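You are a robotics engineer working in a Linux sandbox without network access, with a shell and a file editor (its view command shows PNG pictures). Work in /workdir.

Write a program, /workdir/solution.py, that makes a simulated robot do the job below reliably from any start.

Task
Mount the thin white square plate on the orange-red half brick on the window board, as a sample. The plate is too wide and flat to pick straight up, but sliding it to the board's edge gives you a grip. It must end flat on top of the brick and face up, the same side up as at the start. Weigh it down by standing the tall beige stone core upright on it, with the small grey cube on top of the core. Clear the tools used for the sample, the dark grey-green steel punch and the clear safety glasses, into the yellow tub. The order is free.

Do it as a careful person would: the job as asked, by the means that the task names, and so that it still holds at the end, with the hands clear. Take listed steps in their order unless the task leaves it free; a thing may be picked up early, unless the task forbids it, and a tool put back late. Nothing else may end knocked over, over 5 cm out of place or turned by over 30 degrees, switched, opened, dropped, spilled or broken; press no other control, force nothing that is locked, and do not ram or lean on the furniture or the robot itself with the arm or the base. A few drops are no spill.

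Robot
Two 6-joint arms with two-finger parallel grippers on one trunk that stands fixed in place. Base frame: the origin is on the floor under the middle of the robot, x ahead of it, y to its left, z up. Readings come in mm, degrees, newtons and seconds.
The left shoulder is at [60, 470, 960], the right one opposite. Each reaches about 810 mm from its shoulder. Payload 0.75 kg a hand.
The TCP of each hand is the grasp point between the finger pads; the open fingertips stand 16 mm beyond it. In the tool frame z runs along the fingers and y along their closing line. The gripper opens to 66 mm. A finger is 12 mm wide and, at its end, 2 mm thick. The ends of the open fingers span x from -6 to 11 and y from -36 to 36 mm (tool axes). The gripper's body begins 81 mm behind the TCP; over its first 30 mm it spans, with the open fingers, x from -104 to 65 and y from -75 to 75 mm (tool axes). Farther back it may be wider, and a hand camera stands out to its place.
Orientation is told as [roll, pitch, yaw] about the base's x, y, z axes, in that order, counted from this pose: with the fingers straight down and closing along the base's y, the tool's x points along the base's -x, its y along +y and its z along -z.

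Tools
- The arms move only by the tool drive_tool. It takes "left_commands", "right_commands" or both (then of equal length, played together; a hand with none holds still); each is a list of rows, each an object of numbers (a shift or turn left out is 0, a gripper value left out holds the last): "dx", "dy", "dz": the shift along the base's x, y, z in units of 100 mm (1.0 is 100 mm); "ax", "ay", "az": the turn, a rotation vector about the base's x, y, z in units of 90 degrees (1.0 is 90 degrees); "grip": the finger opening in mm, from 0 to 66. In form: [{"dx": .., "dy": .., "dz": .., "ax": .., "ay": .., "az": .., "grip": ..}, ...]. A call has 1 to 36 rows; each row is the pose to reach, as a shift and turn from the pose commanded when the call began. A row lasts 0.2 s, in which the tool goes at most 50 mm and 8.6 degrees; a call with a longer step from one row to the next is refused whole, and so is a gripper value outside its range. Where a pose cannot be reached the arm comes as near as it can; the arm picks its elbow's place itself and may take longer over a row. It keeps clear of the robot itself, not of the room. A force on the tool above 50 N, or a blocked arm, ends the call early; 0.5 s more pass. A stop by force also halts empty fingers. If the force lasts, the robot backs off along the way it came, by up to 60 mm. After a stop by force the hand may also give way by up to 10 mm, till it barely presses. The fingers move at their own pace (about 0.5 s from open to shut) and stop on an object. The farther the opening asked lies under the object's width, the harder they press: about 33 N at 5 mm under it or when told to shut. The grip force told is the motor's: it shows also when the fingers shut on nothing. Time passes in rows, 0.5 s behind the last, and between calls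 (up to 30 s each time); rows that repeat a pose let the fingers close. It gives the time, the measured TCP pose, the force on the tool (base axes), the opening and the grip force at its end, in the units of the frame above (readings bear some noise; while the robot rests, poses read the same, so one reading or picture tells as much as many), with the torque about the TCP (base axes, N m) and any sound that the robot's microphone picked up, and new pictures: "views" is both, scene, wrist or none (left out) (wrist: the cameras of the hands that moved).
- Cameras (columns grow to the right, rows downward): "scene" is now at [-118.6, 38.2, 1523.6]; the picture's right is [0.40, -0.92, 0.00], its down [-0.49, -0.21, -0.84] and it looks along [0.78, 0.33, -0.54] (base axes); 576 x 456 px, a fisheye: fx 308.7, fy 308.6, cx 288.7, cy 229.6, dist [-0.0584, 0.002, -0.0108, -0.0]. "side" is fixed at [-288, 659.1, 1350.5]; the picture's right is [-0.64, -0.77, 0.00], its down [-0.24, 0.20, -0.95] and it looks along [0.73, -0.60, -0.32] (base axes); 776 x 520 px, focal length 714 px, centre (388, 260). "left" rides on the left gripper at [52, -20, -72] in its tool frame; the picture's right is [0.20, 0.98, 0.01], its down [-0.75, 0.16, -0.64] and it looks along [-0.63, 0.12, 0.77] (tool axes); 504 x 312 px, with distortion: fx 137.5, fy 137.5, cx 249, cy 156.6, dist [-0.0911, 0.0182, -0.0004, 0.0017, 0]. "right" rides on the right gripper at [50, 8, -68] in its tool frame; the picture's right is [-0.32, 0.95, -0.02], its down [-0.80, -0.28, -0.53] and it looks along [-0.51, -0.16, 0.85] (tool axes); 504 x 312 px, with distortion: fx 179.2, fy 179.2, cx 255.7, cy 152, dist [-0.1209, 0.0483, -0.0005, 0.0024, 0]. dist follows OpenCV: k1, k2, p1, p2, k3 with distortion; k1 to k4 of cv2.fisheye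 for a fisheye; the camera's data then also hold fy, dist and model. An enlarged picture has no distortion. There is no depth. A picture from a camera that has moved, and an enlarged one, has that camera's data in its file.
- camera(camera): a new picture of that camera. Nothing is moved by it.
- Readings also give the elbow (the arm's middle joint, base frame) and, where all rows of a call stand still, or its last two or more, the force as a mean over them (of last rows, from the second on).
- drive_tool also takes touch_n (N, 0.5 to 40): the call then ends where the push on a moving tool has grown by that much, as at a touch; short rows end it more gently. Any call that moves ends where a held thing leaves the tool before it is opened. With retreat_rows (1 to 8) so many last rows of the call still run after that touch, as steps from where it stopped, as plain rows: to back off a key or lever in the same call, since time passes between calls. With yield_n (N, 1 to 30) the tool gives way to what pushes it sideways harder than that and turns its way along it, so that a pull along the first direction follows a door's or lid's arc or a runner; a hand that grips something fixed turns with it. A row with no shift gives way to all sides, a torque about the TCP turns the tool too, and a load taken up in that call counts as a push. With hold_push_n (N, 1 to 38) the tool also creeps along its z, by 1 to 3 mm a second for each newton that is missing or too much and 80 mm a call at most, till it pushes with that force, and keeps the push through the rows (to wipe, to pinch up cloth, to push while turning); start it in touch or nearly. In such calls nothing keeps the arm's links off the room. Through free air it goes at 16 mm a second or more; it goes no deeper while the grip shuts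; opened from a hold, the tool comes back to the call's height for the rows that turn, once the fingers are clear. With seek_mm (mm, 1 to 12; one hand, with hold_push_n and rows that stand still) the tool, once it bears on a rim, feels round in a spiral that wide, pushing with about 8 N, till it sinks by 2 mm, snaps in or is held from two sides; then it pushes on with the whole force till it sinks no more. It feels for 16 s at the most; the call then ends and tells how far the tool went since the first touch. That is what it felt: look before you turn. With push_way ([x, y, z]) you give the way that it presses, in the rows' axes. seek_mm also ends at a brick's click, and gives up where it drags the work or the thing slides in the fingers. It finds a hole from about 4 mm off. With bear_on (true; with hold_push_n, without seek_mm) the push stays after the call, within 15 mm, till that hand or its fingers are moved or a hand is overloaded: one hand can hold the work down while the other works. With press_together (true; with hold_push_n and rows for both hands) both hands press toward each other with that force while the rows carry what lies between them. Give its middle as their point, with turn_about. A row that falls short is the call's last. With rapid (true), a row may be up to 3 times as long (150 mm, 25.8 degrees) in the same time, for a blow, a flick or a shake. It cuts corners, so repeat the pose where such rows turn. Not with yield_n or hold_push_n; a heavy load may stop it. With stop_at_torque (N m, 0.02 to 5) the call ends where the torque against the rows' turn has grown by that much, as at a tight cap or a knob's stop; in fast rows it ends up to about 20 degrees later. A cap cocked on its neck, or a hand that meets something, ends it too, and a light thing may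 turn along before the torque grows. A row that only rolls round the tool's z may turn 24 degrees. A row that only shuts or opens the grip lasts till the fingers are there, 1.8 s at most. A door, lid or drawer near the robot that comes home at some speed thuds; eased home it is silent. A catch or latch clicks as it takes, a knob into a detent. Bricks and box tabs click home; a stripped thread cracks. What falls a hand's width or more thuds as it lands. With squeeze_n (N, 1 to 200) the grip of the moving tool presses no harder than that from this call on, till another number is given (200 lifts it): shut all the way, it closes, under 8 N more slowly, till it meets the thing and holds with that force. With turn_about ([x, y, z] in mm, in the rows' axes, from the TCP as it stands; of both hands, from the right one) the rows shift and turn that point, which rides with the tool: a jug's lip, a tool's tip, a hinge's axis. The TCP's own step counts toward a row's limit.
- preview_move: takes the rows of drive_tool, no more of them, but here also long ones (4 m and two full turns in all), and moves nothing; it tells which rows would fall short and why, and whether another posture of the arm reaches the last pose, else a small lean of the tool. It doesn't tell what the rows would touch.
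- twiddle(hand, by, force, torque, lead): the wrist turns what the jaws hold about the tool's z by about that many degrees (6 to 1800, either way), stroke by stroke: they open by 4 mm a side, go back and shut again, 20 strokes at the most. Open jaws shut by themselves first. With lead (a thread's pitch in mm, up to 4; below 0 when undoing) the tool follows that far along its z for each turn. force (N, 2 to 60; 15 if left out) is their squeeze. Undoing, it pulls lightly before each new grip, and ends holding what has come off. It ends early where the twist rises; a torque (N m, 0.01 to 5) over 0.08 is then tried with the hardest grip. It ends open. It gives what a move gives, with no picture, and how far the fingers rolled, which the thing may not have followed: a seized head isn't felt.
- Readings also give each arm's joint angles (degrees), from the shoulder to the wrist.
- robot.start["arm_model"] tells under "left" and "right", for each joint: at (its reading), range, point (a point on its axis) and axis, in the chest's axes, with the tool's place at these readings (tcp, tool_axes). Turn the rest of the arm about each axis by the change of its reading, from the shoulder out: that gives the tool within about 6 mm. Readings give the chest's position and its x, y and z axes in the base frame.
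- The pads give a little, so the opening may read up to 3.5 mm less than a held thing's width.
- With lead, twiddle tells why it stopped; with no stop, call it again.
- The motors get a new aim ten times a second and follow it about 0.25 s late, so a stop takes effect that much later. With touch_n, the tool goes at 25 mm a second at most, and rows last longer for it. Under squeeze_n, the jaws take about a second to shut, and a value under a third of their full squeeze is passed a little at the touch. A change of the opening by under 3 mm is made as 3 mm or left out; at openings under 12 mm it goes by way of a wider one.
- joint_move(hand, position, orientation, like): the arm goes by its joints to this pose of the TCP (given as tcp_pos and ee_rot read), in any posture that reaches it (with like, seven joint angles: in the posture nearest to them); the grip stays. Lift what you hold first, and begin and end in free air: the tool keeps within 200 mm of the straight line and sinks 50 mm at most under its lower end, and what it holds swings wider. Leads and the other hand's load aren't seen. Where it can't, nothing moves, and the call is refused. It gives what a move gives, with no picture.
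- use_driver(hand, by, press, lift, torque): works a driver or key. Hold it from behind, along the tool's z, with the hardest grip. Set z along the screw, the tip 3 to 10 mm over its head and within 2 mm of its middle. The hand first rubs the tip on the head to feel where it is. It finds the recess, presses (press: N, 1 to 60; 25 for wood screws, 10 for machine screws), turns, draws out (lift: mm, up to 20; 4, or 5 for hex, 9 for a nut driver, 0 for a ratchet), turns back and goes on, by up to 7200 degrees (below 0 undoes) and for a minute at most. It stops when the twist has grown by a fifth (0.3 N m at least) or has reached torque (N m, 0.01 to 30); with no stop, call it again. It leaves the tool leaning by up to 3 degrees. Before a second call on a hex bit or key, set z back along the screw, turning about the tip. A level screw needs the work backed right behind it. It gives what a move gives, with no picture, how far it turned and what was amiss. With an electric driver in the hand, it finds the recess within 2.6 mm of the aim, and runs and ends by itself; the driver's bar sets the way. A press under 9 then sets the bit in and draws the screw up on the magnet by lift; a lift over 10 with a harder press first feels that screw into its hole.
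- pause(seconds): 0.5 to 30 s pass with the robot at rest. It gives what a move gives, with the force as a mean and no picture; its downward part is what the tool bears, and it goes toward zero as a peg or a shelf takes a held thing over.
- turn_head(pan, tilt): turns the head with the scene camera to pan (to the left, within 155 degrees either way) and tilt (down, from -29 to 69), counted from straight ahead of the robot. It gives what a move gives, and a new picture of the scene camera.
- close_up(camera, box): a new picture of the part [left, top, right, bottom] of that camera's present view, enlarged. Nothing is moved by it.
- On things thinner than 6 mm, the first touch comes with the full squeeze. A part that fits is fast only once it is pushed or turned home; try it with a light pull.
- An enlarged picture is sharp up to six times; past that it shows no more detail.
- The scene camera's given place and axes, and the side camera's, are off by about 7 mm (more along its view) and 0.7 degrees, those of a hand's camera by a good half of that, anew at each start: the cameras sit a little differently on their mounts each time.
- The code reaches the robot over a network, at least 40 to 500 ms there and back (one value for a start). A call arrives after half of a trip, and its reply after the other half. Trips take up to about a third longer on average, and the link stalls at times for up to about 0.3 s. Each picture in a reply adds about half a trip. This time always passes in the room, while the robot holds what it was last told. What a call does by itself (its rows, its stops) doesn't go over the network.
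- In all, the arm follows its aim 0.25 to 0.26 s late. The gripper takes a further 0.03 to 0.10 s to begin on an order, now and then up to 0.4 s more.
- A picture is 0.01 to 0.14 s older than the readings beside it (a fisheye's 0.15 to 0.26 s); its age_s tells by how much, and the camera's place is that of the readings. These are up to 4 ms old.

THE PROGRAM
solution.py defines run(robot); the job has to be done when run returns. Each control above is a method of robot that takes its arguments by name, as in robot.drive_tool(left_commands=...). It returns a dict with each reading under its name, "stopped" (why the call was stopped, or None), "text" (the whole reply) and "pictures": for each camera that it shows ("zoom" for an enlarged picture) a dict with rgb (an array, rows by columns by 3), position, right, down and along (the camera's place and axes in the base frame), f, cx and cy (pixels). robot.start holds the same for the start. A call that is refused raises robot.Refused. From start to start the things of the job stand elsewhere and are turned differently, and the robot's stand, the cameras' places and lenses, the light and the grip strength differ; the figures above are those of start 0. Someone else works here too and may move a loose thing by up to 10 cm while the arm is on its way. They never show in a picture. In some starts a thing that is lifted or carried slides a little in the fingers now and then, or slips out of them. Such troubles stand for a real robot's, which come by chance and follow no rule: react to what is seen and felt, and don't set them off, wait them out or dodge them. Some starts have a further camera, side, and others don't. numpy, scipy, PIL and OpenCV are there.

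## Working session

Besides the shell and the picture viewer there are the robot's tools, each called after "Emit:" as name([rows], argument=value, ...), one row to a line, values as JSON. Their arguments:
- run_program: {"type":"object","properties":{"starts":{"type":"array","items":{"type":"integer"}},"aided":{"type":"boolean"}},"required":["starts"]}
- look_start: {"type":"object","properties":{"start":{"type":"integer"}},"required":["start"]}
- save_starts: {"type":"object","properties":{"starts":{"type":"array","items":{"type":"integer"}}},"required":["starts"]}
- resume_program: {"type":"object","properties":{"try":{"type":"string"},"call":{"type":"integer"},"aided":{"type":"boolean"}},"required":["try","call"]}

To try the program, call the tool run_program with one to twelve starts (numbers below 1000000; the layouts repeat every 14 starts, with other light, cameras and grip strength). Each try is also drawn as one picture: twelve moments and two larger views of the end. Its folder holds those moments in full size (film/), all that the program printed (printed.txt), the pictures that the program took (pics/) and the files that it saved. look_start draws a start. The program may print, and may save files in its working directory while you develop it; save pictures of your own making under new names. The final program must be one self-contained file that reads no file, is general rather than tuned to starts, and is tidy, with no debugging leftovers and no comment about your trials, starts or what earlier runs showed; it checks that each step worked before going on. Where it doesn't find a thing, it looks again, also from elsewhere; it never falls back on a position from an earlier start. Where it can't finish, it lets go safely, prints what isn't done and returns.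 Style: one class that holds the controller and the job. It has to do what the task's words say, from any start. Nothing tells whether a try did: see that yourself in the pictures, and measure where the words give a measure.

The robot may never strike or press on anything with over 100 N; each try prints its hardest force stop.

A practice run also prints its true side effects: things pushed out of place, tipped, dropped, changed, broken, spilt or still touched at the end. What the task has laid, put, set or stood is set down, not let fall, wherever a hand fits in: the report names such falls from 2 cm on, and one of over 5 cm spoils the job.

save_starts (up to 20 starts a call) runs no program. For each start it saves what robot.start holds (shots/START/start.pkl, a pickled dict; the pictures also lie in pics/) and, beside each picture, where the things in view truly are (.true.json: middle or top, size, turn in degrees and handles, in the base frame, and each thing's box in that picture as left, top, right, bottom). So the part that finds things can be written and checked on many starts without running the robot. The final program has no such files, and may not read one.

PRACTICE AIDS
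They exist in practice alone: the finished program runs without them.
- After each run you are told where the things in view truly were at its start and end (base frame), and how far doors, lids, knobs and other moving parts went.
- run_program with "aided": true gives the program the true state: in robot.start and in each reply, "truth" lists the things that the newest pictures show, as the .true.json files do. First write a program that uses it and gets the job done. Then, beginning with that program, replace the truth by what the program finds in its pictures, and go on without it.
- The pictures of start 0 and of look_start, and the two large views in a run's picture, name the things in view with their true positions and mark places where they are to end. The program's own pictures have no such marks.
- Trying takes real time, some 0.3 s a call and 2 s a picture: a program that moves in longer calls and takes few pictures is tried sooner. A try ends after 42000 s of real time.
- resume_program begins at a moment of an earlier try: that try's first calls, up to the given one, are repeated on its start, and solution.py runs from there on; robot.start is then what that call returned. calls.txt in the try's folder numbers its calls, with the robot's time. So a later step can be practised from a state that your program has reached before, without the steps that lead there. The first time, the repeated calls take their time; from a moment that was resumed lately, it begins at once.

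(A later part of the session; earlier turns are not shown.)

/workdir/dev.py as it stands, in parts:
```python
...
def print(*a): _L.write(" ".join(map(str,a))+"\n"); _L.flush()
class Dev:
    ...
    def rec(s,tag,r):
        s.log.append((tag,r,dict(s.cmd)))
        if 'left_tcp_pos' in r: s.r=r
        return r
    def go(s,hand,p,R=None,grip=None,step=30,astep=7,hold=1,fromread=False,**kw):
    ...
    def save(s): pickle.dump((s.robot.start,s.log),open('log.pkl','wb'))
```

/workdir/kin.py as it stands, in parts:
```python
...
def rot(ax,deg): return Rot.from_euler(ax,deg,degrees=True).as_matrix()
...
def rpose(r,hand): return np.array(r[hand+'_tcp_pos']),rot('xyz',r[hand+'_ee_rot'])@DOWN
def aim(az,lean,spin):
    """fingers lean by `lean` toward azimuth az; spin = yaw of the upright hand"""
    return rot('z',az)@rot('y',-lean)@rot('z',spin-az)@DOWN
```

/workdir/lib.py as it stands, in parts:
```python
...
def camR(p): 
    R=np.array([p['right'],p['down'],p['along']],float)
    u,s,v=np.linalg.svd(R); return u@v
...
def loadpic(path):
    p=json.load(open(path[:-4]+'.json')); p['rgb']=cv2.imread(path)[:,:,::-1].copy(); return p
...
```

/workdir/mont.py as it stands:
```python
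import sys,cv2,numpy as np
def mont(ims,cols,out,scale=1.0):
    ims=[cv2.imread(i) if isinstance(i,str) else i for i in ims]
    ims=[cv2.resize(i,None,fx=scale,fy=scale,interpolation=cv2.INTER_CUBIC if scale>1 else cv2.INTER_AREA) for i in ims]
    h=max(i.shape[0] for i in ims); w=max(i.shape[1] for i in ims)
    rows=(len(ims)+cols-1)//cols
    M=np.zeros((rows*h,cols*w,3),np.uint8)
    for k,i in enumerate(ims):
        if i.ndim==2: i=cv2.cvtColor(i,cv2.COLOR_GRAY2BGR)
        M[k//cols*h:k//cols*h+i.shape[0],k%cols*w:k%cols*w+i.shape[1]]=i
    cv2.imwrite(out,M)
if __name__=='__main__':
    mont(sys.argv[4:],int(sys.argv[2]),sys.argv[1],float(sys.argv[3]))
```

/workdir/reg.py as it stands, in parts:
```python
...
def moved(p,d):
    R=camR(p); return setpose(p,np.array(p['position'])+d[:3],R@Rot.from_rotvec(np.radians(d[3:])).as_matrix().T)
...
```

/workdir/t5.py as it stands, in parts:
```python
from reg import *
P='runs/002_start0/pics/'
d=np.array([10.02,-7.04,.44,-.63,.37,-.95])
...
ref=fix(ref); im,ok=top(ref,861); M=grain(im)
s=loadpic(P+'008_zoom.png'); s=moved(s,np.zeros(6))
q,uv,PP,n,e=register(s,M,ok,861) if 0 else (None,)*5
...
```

```bash
cd /workdir; cat runs/004_start0/log.txt
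```

```text
jm 1.8 [ 0.8  1.6 -1.7] [-0.18  0.3  -0.31  0.01  0.71  0.19]
2.6 cmd [0.3 0.3 0.3] read [0.18 0.62 0.09 0.22 0.49 0.15] [2.1, -1.5, 6.2]
3.4 cmd [0.6 0.6 0.6] read [0.48 1.08 0.36 0.39 0.76 0.43] [-2.2, 3.7, 1.6]
4.2 cmd [0.9 0.9 0.9] read [0.78 1.11 1.03 0.65 0.75 0.76] [0.5, -0.6, 5.1]
5.0 cmd [1.2 1.2 1.2] read [1.05 1.52 1.25 0.98 1.21 0.96] [-1.6, 4.3, 1.4]
5.8 cmd [1.5 1.5 1.5] read [1.33 1.68 1.58 1.26 1.2  1.27] [1.7, -0.4, 5.1]
6.6 cmd [1.8 1.8 1.8] read [1.6  2.02 1.8  1.65 1.52 1.35] [1.4, -1.1, 5.1]
7.5 cmd [2.1 2.1 2.1] read [2.   2.33 2.14 2.11 1.73 1.81] [0.8, 0.3, 3.7]
8.3 cmd [2.4 2.4 2.4] read [2.36 2.4  2.95 2.24 1.72 2.48] [1.7, -1.2, 4.7]
9.1 cmd [2.7 2.7 2.7] read [2.62 2.77 3.06 2.44 2.1  2.67] [1.1, -1.8, 4.7]
9.9 cmd [3. 3. 3.] read [2.89 3.21 3.32 2.95 2.75 2.92] [-0.9, 3.6, 1.3]
10.7 cmd [2.7 2.7 2.7] read [2.88 3.26 3.3  2.74 2.84 3.02] [-4.8, 6.0, -0.5]
11.5 cmd [2.4 2.4 2.4] read [2.66 3.28 3.37 2.36 2.48 2.88] [-3.9, 4.0, -1.7]
12.3 cmd [2.1 2.1 2.1] read [2.29 3.37 2.96 2.16 2.55 2.13] [-5.5, 5.8, -4.9]
13.1 cmd [1.8 1.8 1.8] read [1.95 3.31 2.4  1.91 2.3  1.81] [-3.8, 3.6, -4.7]
13.9 cmd [1.5 1.5 1.5] read [1.72 3.33 2.05 1.65 2.05 1.6 ] [-3.2, 3.0, -4.9]
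14.7 cmd [1.2 1.2 1.2] read [1.48 3.33 2.   1.2  1.03 1.37] [4.5, -8.0, -1.8]
15.5 cmd [0.9 0.9 0.9] read [1.04 3.25 1.93 1.13 0.89 0.99] [-0.8, -1.6, -6.6]
16.3 cmd [0.6 0.6 0.6] read [0.76 2.99 1.44 0.78 0.85 0.79] [-0.5, -1.3, -7.2]
17.1 cmd [0.3 0.3 0.3] read [0.49 2.75 1.05 0.45 0.79 0.6 ] [0.0, -0.4, -8.3]
17.9 cmd [0. 0. 0.] read [0.17 2.47 0.54 0.08 0.59 0.3 ] [2.8, -3.7, -4.7]
18.7 cmd [-0.3 -0.3 -0.3] read [-0.14  2.21  0.24 -0.21  0.36  0.07] [0.3, -1.2, -7.1]
19.5 cmd [-0.6 -0.6 -0.6] read [-0.45  1.94 -0.06 -0.57 -0.08 -0.21] [0.8, -1.5, -7.1]
20.3 cmd [-0.9 -0.9 -0.9] read [-0.67  1.61 -0.21 -0.95 -0.4  -0.39] [-0.4, -0.4, -6.4]
21.1 cmd [-1.2 -1.2 -1.2] read [-1.03  1.32 -0.48 -1.18 -0.76 -0.67] [0.0, -1.7, -6.3]
21.9 cmd [-0.6 -0.6 -0.6] read [-0.67  1.21 -0.09 -0.9  -0.84 -0.68] [11.8, -13.3, 3.5]
22.7 cmd [0. 0. 0.] read [-0.08  1.23  0.43 -0.41 -0.47 -0.13] [8.9, -8.8, 2.8]
23.5 cmd [0.6 0.6 0.6] read [0.46 1.23 0.74 0.31 0.33 0.17] [4.8, -4.3, 3.6]
24.3 cmd [1.2 1.2 1.2] read [0.98 1.38 1.27 1.12 1.22 0.82] [-0.6, 1.2, 3.4]
27.9 [1.03 1.42 1.27 1.1  1.29 0.88] [-0.6, 2.4, 2.5]
31.4 [1.03 1.42 1.27 1.1  1.29 0.88] [0.1, 1.8, 3.2]
35.0 [1.03 1.42 1.27 1.1  1.29 0.88] [0.0, 2.5, 2.9]
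t: 35.0
left_tcp_pos: [365.2, 58.6, 997.2]
left_ee_rot: [-1.5, -21.0, -51.5]
left_contact_force: [0.0, 2.5, 2.9]
left_mean force: [-0.73, 1.91, 2.66]
left_moment: [-0.28, -0.27, -0.02]
left_gripper_width: 66.0
left_grip_force: 0.0
left_joint angles: [53.1, 16.9, 0.0, 82.0, 1.0, 60.1, 0.9]
left_elbow: [147.0, 354.9, 1230.0]
right_tcp_pos: [300.0, -470.5, 1157.5]
right_ee_rot: [-0.3, 0.5, 0.2]
right_contact_force: [-0.8, -0.7, -0.7]
right_mean force: [-0.69, -1.54, -0.41]
right_moment: [0.08, -0.03, 0.07]
right_gripper_width: 66.0
right_grip_force: 0.0
right_joint angles: [0.1, -19.3, 0.0, 91.0, -0.3, 108.9, -0.2]
right_elbow: [17.2, -470.1, 1263.1]
chest position: [-0.0, -0.1, 960.0]
chest axes: [[1.0, 0.0, 0.0], [0.0, 1.0, 0.0], [0.0, 0.0, 1.0]]
head pan, tilt: [23.4, 32.4]
{'stopped': None, 'text': 'every row is in reach', 'every row is in reach': '', 'truth': [{'name': 'safety glasses', 'centre': [344.0, 154.0, 880.0], 'size': [132.0, 37.0, 38.0], 'yaw': 96.0, 'tilt': 0, 'foot_top_z': [861.0, 899.0]}, {'name': 'rinsing tub', 'centre': [445.0, 423.0, 926.0], 'size': [150.0, 146.0, 130.0], 'yaw': 28.0, 'tilt': 0, 'foot_top_z': [861.0, 991.0]}, {'name': 'masonry punch', 'centre': [404.0, 220.0, 871.0], 'size': [182.0, 24.0, 21.0], 'yaw': -83.0, 'tilt': 0, 'foot_top_z': [861.0, 882.0]}, {'name': 'blank face plate', 'centre': [518.0, 65.0, 865.0], 'size': [86.0, 86.0, 9.0], 'yaw': -113.0, 'tilt': 0, 'foot_top_z': [861.0, 870.0]}, {'name': 'half brick', 'centre': [387.0, -49.0, 892.0], 'size': [70.0, 100.0, 62.0], 'yaw': 11.0, 'tilt': 0, 'foot_top_z': [861.0, 923.0]}, {'name': 'stone core', 'centre': [559.0, -54.0, 933.0], 'size': [56.0, 56.0, 145.0], 'yaw': 47.0, 'tilt': 0, 'foot_top_z': [861.0, 1006.0]}, {'name': 'cement mortar cube', 'centre': [481.0, 289.0, 881.0], 'size':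 [40.0, 40.0, 40.0], 'yaw': 73.0, 'tilt': 0, 'foot_top_z': [861.0, 901.0]}, {'name': 'scrap of red barrier tape', 'centre': [489.0, -156.0, 866.0], 'corners': [[569.0, -153.0, 863.0], [552.0, -106.0, 861.0], [408.0, -160.0, 861.0], [427.0, -208.0, 865.0]], 'top_z': 877.0, 'own_corners': [[408.0, -160.0, 861.0], [427.0, -208.0, 865.0], [569.0, -153.0, 863.0], [552.0, -106.0, 861.0]], 'lies_open': 0.81}], 'pictures': {}}
{'stopped': None, 'text': "left hand would fall short: row 3, 4, 5, 6 (row 3: the arm would meet the robot's body; short by 7.0 mm and 0.0 degrees; no clear posture reaches the last pose from here)", 'left hand would fall short': "row 3, 4, 5, 6 (row 3: the arm would meet the robot's body; short by 7.0 mm and 0.0 degrees; no clear posture reaches the last pose from here)", 'truth': [{'name': 'safety glasses', 'centre': [344.0, 154.0, 880.0], 'size': [132.0, 37.0, 38.0], 'yaw': 96.0, 'tilt': 0, 'foot_top_z': [861.0, 899.0]}, {'name': 'rinsing tub', 'centre': [445.0, 423.0, 926.0], 'size': [150.0, 146.0, 130.0], 'yaw': 28.0, 'tilt': 0, 'foot_top_z': [861.0, 991.0]}, {'name': 'masonry punch', 'centre': [404.0, 220.0, 871.0], 'size': [182.0, 24.0, 21.0], 'yaw': -83.0, 'tilt': 0, 'foot_top_z': [861.0, 882.0]}, {'name': 'blank face plate', 'centre': [518.0, 65.0, 865.0], 'size': [86.0, 86.0, 9.0], 'yaw': -113.0, 'tilt': 0, 'foot_top_z': [861.0, 870.0]}, {'name': 'half brick', 'centre': [387.0, -49.0, 892.0], 'size': [70.0, 100.0, 62.0], 'yaw': 11.0, 'tilt': 0, 'foot_top_z': [861.0, 923.0]}, {'name': 'stone core', 'centre': [559.0, -54.0, 933.0], 'size': [56.0, 56.0, 145.0], 'yaw': 47.0, 'tilt': 0, 'foot_top_z': [861.0, 1006.0]}, {'name': 'cement mortar cube', 'centre': [481.0, 289.0, 881.0], 'size': [40.0, 40.0, 40.0], 'yaw': 73.0, 'tilt': 0, 'foot_top_z': [861.0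, 901.0]}, {'name': 'scrap of red barrier tape', 'centre': [489.0, -156.0, 866.0], 'corners': [[569.0, -153.0, 863.0], [552.0, -106.0, 861.0], [408.0, -160.0, 861.0], [427.0, -208.0, 865.0]], 'top_z': 877.0, 'own_corners': [[408.0, -160.0, 861.0], [427.0, -208.0, 865.0], [569.0, -153.0, 863.0], [552.0, -106.0, 861.0]], 'lies_open': 0.81}], 'pictures': {}}
jm 36.2 [-2.3  0.1 -1.6] [ 0.26  0.09 -0.   -0.29  0.5   0.6 ]
t37.2 left [410.  60. 930.] err [-1.9  0.  -1.5] [0.4 0.2 0.2] F [1.4, -2.8, 6.1] w 66.0 q [49. 23. 87.  1. 46. -3.] 
t40.7 left [410.  60. 855.] err [-0.7  0.2 25. ] [0.3 0.  0.1] F [-2.6, 3.9, 2.5] w 65.8 q [49. 27. 90.  2. 38. -4.] stopped in row 14 (left hand): the force on the tool changed by as much as was asked; the commanded pose now lies on the row's line, as far along as the tool got
t: 40.7
left_tcp_pos: [409.3, 60.2, 880.0]
left_ee_rot: [0.2, -24.7, -52.0]
left_contact_force: [-2.6, 3.9, 2.5]
left_moment: [-0.39, 0.09, -0.16]
left_gripper_width: 65.8
left_grip_force: 0.0
left_jo z [409.3, 60.2, 880.0]
[409.3, 60.2, 880.0] [-1.9, 4.5, 2.4]
t43.5 left [410.  60. 930.] err [ -0.8   0.7 -17.6] [1.6 1.2 0.1] F [-1.3, 0.8, -9.2] w 66.0 q [49. 25. 86.  1. 46. -4.] 
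jm 44.4 [ -3.    2.8 -28.9] [ 0.09  2.52  0.86 -0.16 -0.18  0.21]
t45.4 left [410.  60. 930.] err [-1.8  1.  -7.7] [0.9 0.7 0. ] F [4.7, -7.6, 3.8] w 66.0 q [49. 24. 87.  2. 46. -4.] 
t48.9 left [410.  60. 855.] err [-0.4  0.  25. ] [ 0.4  0.2 -0.1] F [-1.2, 2.1, 3.1] w 66.0 q [49. 27. 90.  2. 38. -4.] stopped in row 15 (left hand): the force on the tool changed by as much as was asked; the commanded pose now lies on the row's line, as far along as the tool got
t: 48.9
left_tcp_pos: [409.6, 60.0, 880.0]
left_ee_rot: [0.1, -24.6, -52.1]
left_contact_force: [-1.2, 2.1, 3.1]
left_moment: [-0.38, 0.17, -0.18]
left_gripper_width: 66.0
left_grip_force: 0.2
left_jo z [409.6, 60.0, 880.0]
[409.6, 60.0, 880.0] [-1.4, 2.4, 3.4]
t51.7 left [410.  60. 930.] err [ -1.9   1.7 -16.7] [1.4 1.1 0. ] F [-0.9, -0.5, -9.0] w 66.0 q [49. 25. 87.  2. 45. -4.] 
jm 52.6 [ -2.9   2.5 -29.1] [ 0.04  2.39  1.23  0.09 -0.8  -0.1 ]
t53.6 left [410.  60. 930.] err [-0.8  0.  -4.5] [ 0.6  0.6 -0. ] F [0.9, -2.2, 4.2] w 66.0 q [49. 24. 86.  2. 46. -4.] 
t57.2 left [410.  60. 855.] err [-1.   0.6 24.6] [0.2 0.4 0. ] F [-2.4, 2.9, -1.9] w 66.0 q [49. 27. 91.  2. 38. -4.] stopped in row 15 (left hand): the force on the tool changed by as much as was asked; the commanded pose now lies on the row's line, as far along as the tool got
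t: 57.2
left_tcp_pos: [409.0, 60.6, 879.6]
left_ee_rot: [-0.2, -24.6, -51.9]
left_contact_force: [-2.4, 2.9, -1.9]
left_moment: [-0.49, -0.09, 0.04]
left_gripper_width: 66.0
left_grip_force: 0.1
left_ z [409.0, 60.6, 879.6]
[408.2, 61.7, 879.8] [-1.7, 2.6, -1.1]
t60.0 left [410.  60. 930.] err [ -3.1   2.1 -16.6] [ 1.8  1.5 -0.5] F [-0.8, 1.0, -8.8] w 66.0 q [49. 25. 87.  2. 46. -5.] 
jm 60.9 [ -2.9   2.7 -28.7] [ 0.03  2.54  0.79  0.05 -0.12 -0.07]
t61.9 left [410.  60. 930.] err [-1.5  0.6 -6.7] [ 0.8  0.8 -0.1] F [4.1, -5.3, 5.3] w 66.0 q [49. 24. 86.  2. 46. -4.] 
t63.1 left [410.  60. 890.] err [ 0.1 -0.8 -1.9] [ 0.4  0.5 -0.1] F [1.8, -3.4, 5.7] w 66.0 q [49. 27. 89.  2. 40. -4.] 
t64.1 left [410.  60. 886.] err [-0.2 -0.5 -2. ] [ 0.3  0.5 -0.1] F [2.2, -3.2, 6.5] w 66.0 q [49. 27. 90.  2. 39. -4.] 
t65.1 left [410.  60. 882.] err [-0.7  0.2 -1.9] [ 0.4  0.5 -0.1] F [2.4, -2.7, 5.8] w 66.0 q [49. 27. 90.  2. 38. -4.] 
t66.1 left [410.  60. 878.] err [-0.5  0.   2. ] [ 0.2  0.4 -0.3] F [3.2, -1.3, 13.7] w 65.8 q [49. 27. 90.  2. 38. -5.] 
t67.1 left [410.  60. 874.] err [-0.5  0.   5.9] [-0.   0.2 -0.3] F [0.8, -0.4, 18.2] w 65.8 q [49. 27. 91.  2. 38. -5.] 
t68.1 left [410.  60. 870.] err [-0.4 -0.2 10. ] [-0.2 -0.1 -0.4] F [-3.1, 5.0, 22.6] w 66.0 q [49. 27. 91.  3. 37. -5.] 
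t69.1 left [410.  60. 866.] err [-0.4 -0.3 14. ] [-0.3 -0.2 -0.7] F [-3.8, 6.5, 25.7] w 66.0 q [49. 27. 91.  3. 37. -5.] 
t70.1 left [410.  60. 862.] err [-0.1 -0.5 17.8] [-0.4 -0.4 -1. ] F [-7.8, 11.3, 32.5] w 66.0 q [49. 27. 91.  3. 36. -6.] 
t71.1 left [410.  60. 858.] err [-0.1 -0.5 21.8] [-0.7 -0.7 -1. ] F [-8.8, 12.7, 35.0] w 66.0 q [49. 27. 92.  3. 36. -6.] 
t72.1 left [410.  60. 854.] err [-0.1 -0.6 25.8] [-0.8 -0.9 -1.1] F [-11.6, 16.1, 39.6] w 66.0 q [49. 27. 92.  3. 36. -6.] 
t73.5 left [410.  60. 930.] err [ -2.7   3.5 -25.7] [ 2.4  2.2 -0. ] F [-1.2, 1.9, -8.9] w 66.0 q [49. 26. 87.  2. 46. -4.] 
```

```bash
cd /workdir
cat > t6.py <<'E'
from reg import *
P='runs/002_start0/pics/'
a=loadpic(P+'006_zoom.png'); b=loadpic(P+'008_zoom.png')
def crop(p,x0,y0,x1,y1,k):
    im=cv2.resize(p['rgb'][y0:y1,x0:x1,::-1],None,fx=k,fy=k,interpolation=cv2.INTER_CUBIC)
    for x in range(x0,x1,20): cv2.line(im,((x-x0)*k,0),((x-x0)*k,8),(0,255,255)); cv2.putText(im,str(x),((x-x0)*k,20),0,.4,(0,255,255))
    for y in range(y0,y1,20): cv2.line(im,(0,(y-y0)*k),(8,(y-y0)*k),(0,255,255)); cv2.putText(im,str(y),(10,(y-y0)*k+4),0,.4,(0,255,255))
    return im
mont([crop(a,160,160,480,320,4),crop(b,220,320,440,480,4)],1,'v/a.png')
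E
python3 t6.py
```

```text
(no output)
```

View /workdir/v/a.png

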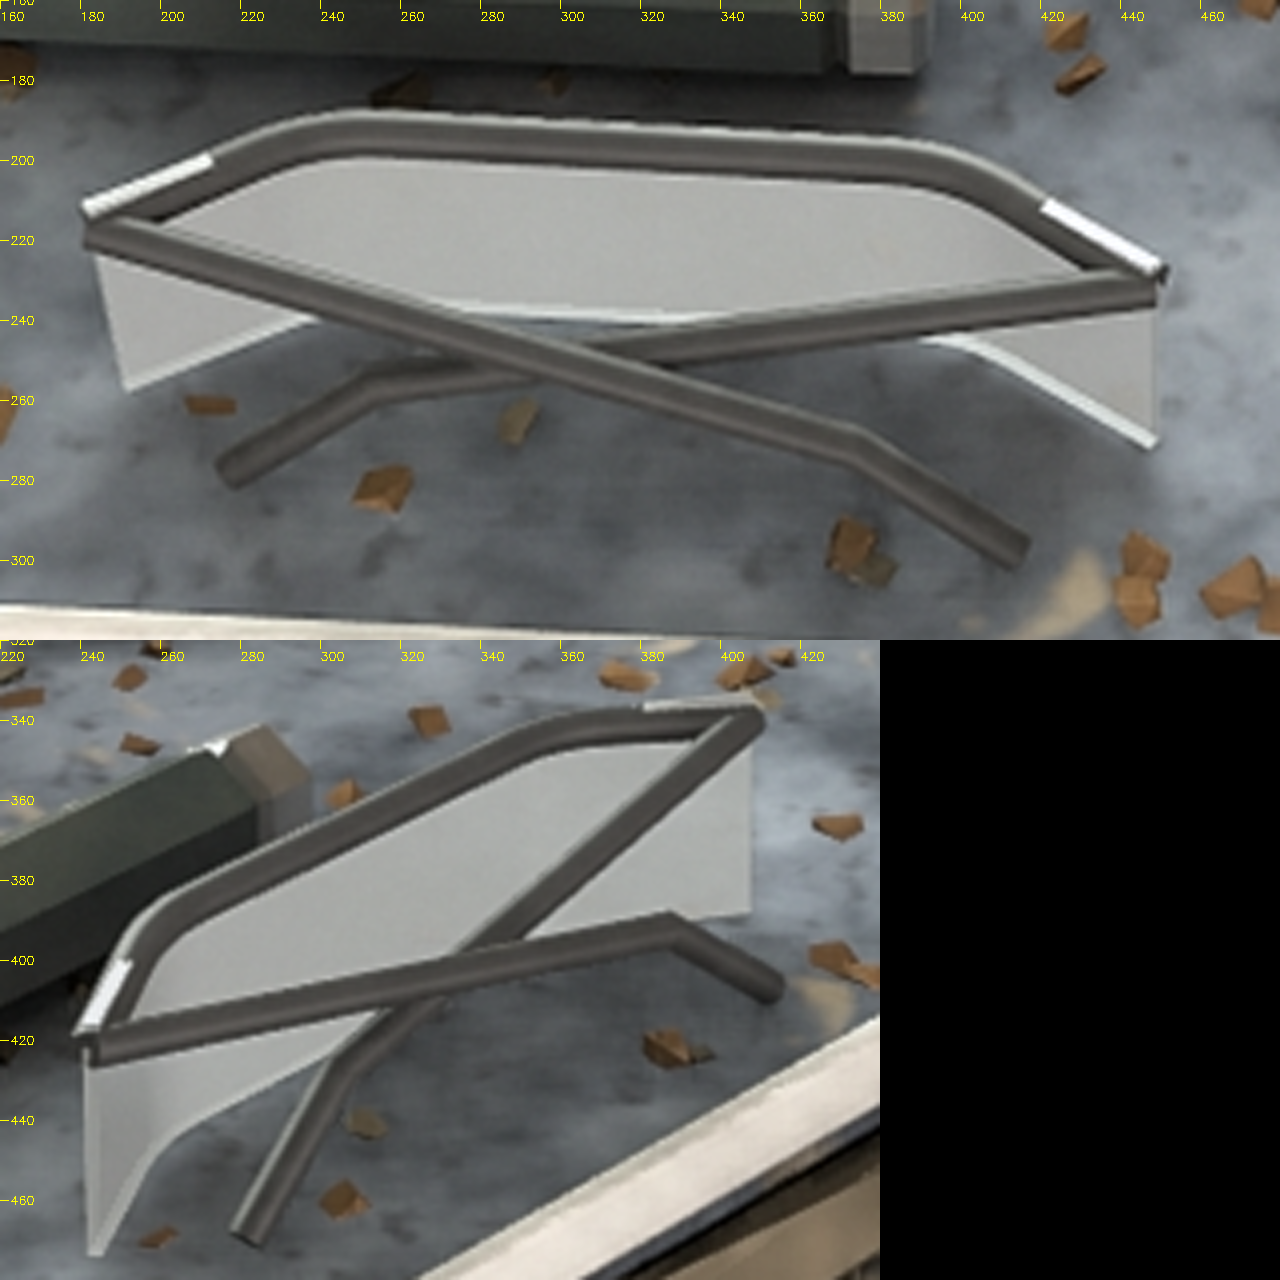

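```bash
cd /workdir; cat > t6.py <<'E'
from reg import *
P='runs/002_start0/pics/'
d=np.array([10.02,-7.04,.44,-.63,.37,-.95]); R0=camR(pickle.load(open('runs/003_start0/reg.pkl','rb'))[1])
def fix(p): R=camR(p); return moved(p,np.r_[R.T@R0@d[:3],R.T@R0@d[3:]])
a=fix(loadpic(P+'006_zoom.png')); b=moved(loadpic(P+'008_zoom.png'),np.array([1.1,3.1,1.1,-.2,.2,-.6]))
def ray(p,u,v): D=np.array([(u-p['cx'])/p['f'],(v-p['cy'])/p['f'],1])@camR(p); return np.array(p['position']),D/np.linalg.norm(D)
def tri(*rs):
    A=sum(np.eye(3)-np.outer(d,d) for c,d in rs); b=sum((np.eye(3)-np.outer(d,d))@c for c,d in rs); X=np.linalg.solve(A,b); return rot('z',96).T@(X-[344,154,861]),round(np.linalg.norm(np.cross(X-rs[0][0],rs[0][1])),1)
for n,(u,v),(s,t) in [('hingeL',(90,228),(90,1045)),('hingeR',(1155,285),(755,718)),('footL',(126,392),(95,1255)),('footR',(1155,448),(750,912)),('kneeA',(855,447),(672,930)),('tipA',(1022,555),(778,990)),('kneeB',(370,387),(340,1065)),('tipB',(225,475),(247,1238)),('bendL',(315,135),(160,915)),('bendR',(950,168),(550,733))]:
    print(n,*tri(ray(a,160+u/4-.4,160+v/4-.4),ray(b,220+s/4-.4,320+(t-640)/4-.4)))
def onz(p,u,v,z): c,D=ray(p,u,v); return c+D*(z-c[2])/D[2]
k=2328/2226
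for n,u,v in [('tip',792,687),('cone',862,692),('bodyend',1095,700),('end',1118,701)]:
    print(n,rot('z',-83).T@(onz(a,u*k-776,v*k-576,871.5)-[404,220,861]))
E
python3 t6.py
cat > e3.py <<'E'
def run(robot):
    d=Dev(robot)
    for h,s in(('left',1),('right',-1)):
        p,R=rpose(d.r,h)
        d.go(h,[170,p[1],1180],R)
        d.go(h,[90,s*260,1130],aim(-s*80,0,-s*80))
    r=d.rec('head',robot.turn_head(pan=12,tilt=50)); p=r['pictures']['scene']
    def px(X):
        v=np.array([p['right'],p['down'],p['along']])@(X-p['position']); r=np.hypot(*v[:2]); t=np.arctan2(r,v[2]); k=p['dist']
        return v[:2]/r*t*(1+k[0]*t**2+k[1]*t**4+k[2]*t**6)*p['f']+[p['cx'],p['cy']]
    for y in(-130,150,440):
        u,v=px(np.array([440,y,890])); w=p['f']*0.24
        d.rec('map',robot.close_up(camera='scene',box=[int(u-w),int(v-w),int(u+w),int(v+w)]))
    d.save()
E
cat kin.py dev.py e3.py > solution.py
```

```text
hingeL [62.7  0.1 33.8] 0.1
hingeR [-69.1   1.   33.5] 0.5
footL [62.5  0.2  1.1] 0.1
footR [-69.    1.    0.7] 0.2
kneeA [-33.1  17.7  19.4] 0.6
tipA [-53.6  20.1   2. ] 0.6
kneeB [27.6 12.3 20.6] 0.0
tipB [47.4 14.2  3.2] 0.1
bendL [ 36.5 -14.1  37. ] 0.1
bendR [-42.5 -15.3  34.8] 0.2
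tip [-86.8  -0.5  10.5]
cone [-47.4  -2.4  10.5]
bodyend [82.2 -2.3 10.5]
end [94.9 -2.5 10.5]
```

Emit:
run_program(starts=[1,2,3,5,7,8], aided=true)

```text
start 1: the program ran to its end; ended at 12 s after 8 calls; force stops 0; side effects: none; picture: runs/005_start1/film.png
truly, at the start (base frame, mm): safety glasses middle [396.0, 186.0, 884.0], turned 80.0 degrees; rinsing tub middle [529.0, 323.0, 930.0], turned -107.0 degrees; masonry punch middle [452.0, 172.0, 876.0], turned -92.0 degrees; blank face plate middle [405.0, 6.0, 870.0], turned 151.0 degrees; half brick middle [401.0, -122.0, 896.0], turned -1.0 degrees; stone core middle [521.0, -89.0, 938.0], turned -143.0 degrees; cement mortar cube middle [557.0, 64.0, 885.0], turned -24.0 degrees; scrap of red barrier tape middle [494.0, -219.0, 871.0], its own corners [[413.0, -211.0, 865.0], [425.0, -261.0, 869.0], [574.0, -227.0, 868.0], [563.0, -179.0, 865.0]], 81% lying open
truly, at the end (base frame, mm): safety glasses middle [396.0, 186.0, 884.0], turned 80.0 degrees; rinsing tub middle [529.0, 323.0, 930.0], turned -107.0 degrees; masonry punch middle [452.0, 172.0, 876.0], turned -92.0 degrees; blank face plate middle [405.0, 6.0, 870.0], turned 151.0 degrees; half brick middle [401.0, -122.0, 896.0], turned -1.0 degrees; stone core middle [521.0, -89.0, 938.0], turned -143.0 degrees; cement mortar cube middle [557.0, 64.0, 885.0], turned -24.0 degrees

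start 2: the program ran to its end; ended at 14 s after 8 calls; force stops 0; side effects: none; picture: runs/005_start2/film.png
truly, at the start (base frame, mm): safety glasses middle [384.0, 218.0, 876.0], turned -112.0 degrees; rinsing tub middle [515.0, 309.0, 922.0], turned -99.0 degrees; masonry punch middle [428.0, 149.0, 867.0], turned -112.0 degrees; blank face plate middle [489.0, -25.0, 862.0], turned -85.0 degrees; half brick middle [368.0, -117.0, 888.0], turned 167.0 degrees; stone core middle [475.0, -135.0, 929.0], turned -166.0 degrees; cement mortar cube middle [554.0, 79.0, 877.0], turned 101.0 degrees; scrap of red barrier tape middle [446.0, -229.0, 863.0], its own corners [[366.0, -217.0, 857.0], [375.0, -268.0, 861.0], [525.0, -242.0, 859.0], [518.0, -193.0, 857.0]], 81% lying open
truly, at the end (base frame, mm): safety glasses middle [384.0, 218.0, 876.0], turned -112.0 degrees; rinsing tub middle [515.0, 309.0, 922.0], turned -99.0 degrees; masonry punch middle [428.0, 149.0, 867.0], turned -112.0 degrees; blank face plate middle [489.0, -25.0, 862.0], turned -85.0 degrees; half brick middle [368.0, -117.0, 888.0], turned 167.0 degrees; stone core middle [475.0, -135.0, 929.0], turned -166.0 degrees; cement mortar cube middle [554.0, 79.0, 877.0], turned 101.0 degrees; scrap of red barrier tape middle [446.0, -229.0, 863.0], its own corners [[366.0, -217.0, 857.0], [375.0, -268.0, 861.0], [525.0, -242.0, 859.0], [518.0, -193.0, 857.0]], 81% lying open

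start 3: the program ran to its end; ended at 12 s after 8 calls; force stops 0; side effects: none; picture: runs/005_start3/film.png
truly, at the start (base frame, mm): safety glasses middle [314.0, 172.0, 893.0], turned 91.0 degrees; rinsing tub middle [406.0, 395.0, 939.0], turned 3.0 degrees; masonry punch middle [371.0, 212.0, 884.0], turned 87.0 degrees; blank face plate middle [327.0, 18.0, 878.0], turned -112.0 degrees; half brick middle [294.0, -121.0, 905.0], turned 82.0 degrees; stone core middle [448.0, -110.0, 946.0], turned 95.0 degrees; cement mortar cube middle [483.0, 123.0, 894.0], turned 103.0 degrees; long batten middle [182.0, -1026.0, 987.0], turned -92.0 degrees
truly, at the end (base frame, mm): safety glasses middle [314.0, 172.0, 893.0], turned 91.0 degrees; rinsing tub middle [406.0, 395.0, 939.0], turned 3.0 degrees; masonry punch middle [371.0, 212.0, 884.0], turned 87.0 degrees; blank face plate middle [327.0, 18.0, 878.0], turned -112.0 degrees; half brick middle [294.0, -121.0, 905.0], turned 82.0 degrees; stone core middle [448.0, -110.0, 946.0], turned 95.0 degrees; cement mortar cube middle [483.0, 123.0, 894.0], turned 103.0 degrees; scrap of red barrier tape middle [392.0, -212.0, 879.0], its own corners [[312.0, -204.0, 874.0], [323.0, -254.0, 878.0], [472.0, -222.0, 876.0], [462.0, -173.0, 874.0]], 81% lying open; yellow card middle [324.0, 476.0, 875.0], its own corners [[300.0, 504.0, 874.0], [298.0, 449.0, 874.0], [347.0, 447.0, 874.0], [350.0, 502.0, 874.0]], 100% lying open

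start 5: the program ran to its end; ended at 14 s after 8 calls; force stops 0; side effects: none; picture: runs/005_start5/film.png
truly, at the start (base frame, mm): safety glasses middle [285.0, 139.0, 889.0], turned -90.0 degrees; rinsing tub middle [403.0, 314.0, 936.0], turned -96.0 degrees; masonry punch middle [349.0, 145.0, 881.0], turned -91.0 degrees; blank face plate middle [411.0, -14.0, 875.0], turned -158.0 degrees; half brick middle [327.0, -129.0, 901.0], turned -177.0 degrees; stone core middle [416.0, -133.0, 943.0], turned -8.0 degrees; cement mortar cube middle [430.0, 83.0, 890.0], turned -95.0 degrees; front window right casement middle [591.0, -7.0, 1452.0], turned to 0.0 degrees (shut 0.0, open 75.0)
truly, at the end (base frame, mm): safety glasses middle [285.0, 139.0, 889.0], turned -90.0 degrees; rinsing tub middle [403.0, 314.0, 936.0], turned -96.0 degrees; masonry punch middle [349.0, 145.0, 881.0], turned -91.0 degrees; blank face plate middle [411.0, -14.0, 875.0], turned -158.0 degrees; half brick middle [327.0, -129.0, 901.0], turned -177.0 degrees; stone core middle [416.0, -133.0, 943.0], turned -8.0 degrees; cement mortar cube middle [430.0, 83.0, 890.0], turned -95.0 degrees; yellow card middle [272.0, 441.0, 871.0], its own corners [[246.0, 468.0, 871.0], [248.0, 413.0, 871.0], [298.0, 415.0, 871.0], [296.0, 470.0, 871.0]], 100% lying open; scrap of red barrier tape middle [399.0, -238.0, 876.0], its own corners [[318.0, -236.0, 871.0], [333.0, -285.0, 875.0], [479.0, -241.0, 873.0], [465.0, -193.0, 871.0]], 81% lying open; laser level head middle [356.0, 579.0, 1025.0], turned to 0.0 degrees (shut 0.0, open 360.0)
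truly, parts that move: front window right casement turns from 0 (shut) to 75 (open) degrees: 0 at the start, 0 to 0 on the way, 0 at the end; laser level head turns from 0 (shut) to 360 (open) degrees: 0 at the start, 0 to 0 on the way, 0 at the end

start 7: the program ran to its end; ended at 13 s after 8 calls; force stops 0; side effects: none; picture: runs/005_start7/film.png
truly, at the start (base frame, mm): safety glasses middle [343.0, 227.0, 892.0], turned 74.0 degrees; rinsing tub middle [472.0, 443.0, 938.0], turned -93.0 degrees; masonry punch middle [413.0, 261.0, 883.0], turned -90.0 degrees; blank face plate middle [481.0, 97.0, 878.0], turned 76.0 degrees; half brick middle [342.0, -30.0, 904.0], turned -2.0 degrees; stone core middle [482.0, 6.0, 945.0], turned 104.0 degrees; cement mortar cube middle [528.0, 245.0, 893.0], turned 173.0 degrees; scrap of red barrier tape middle [434.0, -128.0, 879.0], its own corners [[353.0, -120.0, 873.0], [364.0, -170.0, 877.0], [513.0, -138.0, 875.0], [504.0, -89.0, 873.0]], 81% lying open
truly, at the end (base frame, mm): safety glasses middle [343.0, 227.0, 892.0], turned 74.0 degrees; rinsing tub middle [472.0, 443.0, 938.0], turned -93.0 degrees; masonry punch middle [413.0, 261.0, 883.0], turned -90.0 degrees; blank face plate middle [481.0, 97.0, 878.0], turned 76.0 degrees; half brick middle [342.0, -30.0, 904.0], turned -2.0 degrees; stone core middle [482.0, 6.0, 945.0], turned 104.0 degrees; cement mortar cube middle [528.0, 245.0, 893.0], turned 173.0 degrees; scrap of red barrier tape middle [434.0, -128.0, 879.0], its own corners [[353.0, -120.0, 873.0], [364.0, -170.0, 877.0], [513.0, -138.0, 875.0], [504.0, -89.0, 873.0]], 81% lying open

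start 8: the program ran to its end; ended at 13 s after 8 calls; force stops 0; side effects: none; picture: runs/005_start8/film.png
truly, at the start (base frame, mm): safety glasses middle [312.0, 450.0, 877.0], turned 97.0 degrees; rinsing tub middle [451.0, 496.0, 923.0], turned -92.0 degrees; masonry punch middle [395.0, 318.0, 868.0], turned -68.0 degrees; blank face plate middle [383.0, 144.0, 862.0], turned -90.0 degrees; half brick middle [315.0, 29.0, 889.0], turned -3.0 degrees; stone core middle [401.0, 9.0, 930.0], turned 16.0 degrees; cement mortar cube middle [516.0, 210.0, 878.0], turned -92.0 degrees; long batten middle [182.0, -881.0, 971.0], turned -93.0 degrees; yellow card middle [346.0, 618.0, 859.0], its own corners [[322.0, 647.0, 858.0], [319.0, 592.0, 858.0], [369.0, 590.0, 858.0], [372.0, 645.0, 858.0]], 100% lying open
truly, at the end (base frame, mm): safety glasses middle [312.0, 450.0, 877.0], turned 97.0 degrees; rinsing tub middle [451.0, 496.0, 923.0], turned -92.0 degrees; masonry punch middle [395.0, 318.0, 868.0], turned -68.0 degrees; blank face plate middle [383.0, 144.0, 862.0], turned -90.0 degrees; half brick middle [315.0, 29.0, 889.0], turned -3.0 degrees; stone core middle [401.0, 9.0, 930.0], turned 16.0 degrees; cement mortar cube middle [516.0, 210.0, 878.0], turned -92.0 degrees
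```

```bash
cd /workdir; python3 mont.py v/a.png 6 0.6 $(for s in 1 2 3 5 7 8; do ls -r runs/005_start$s/pics/*zoom.png; done)
```

```text
(no output)
```

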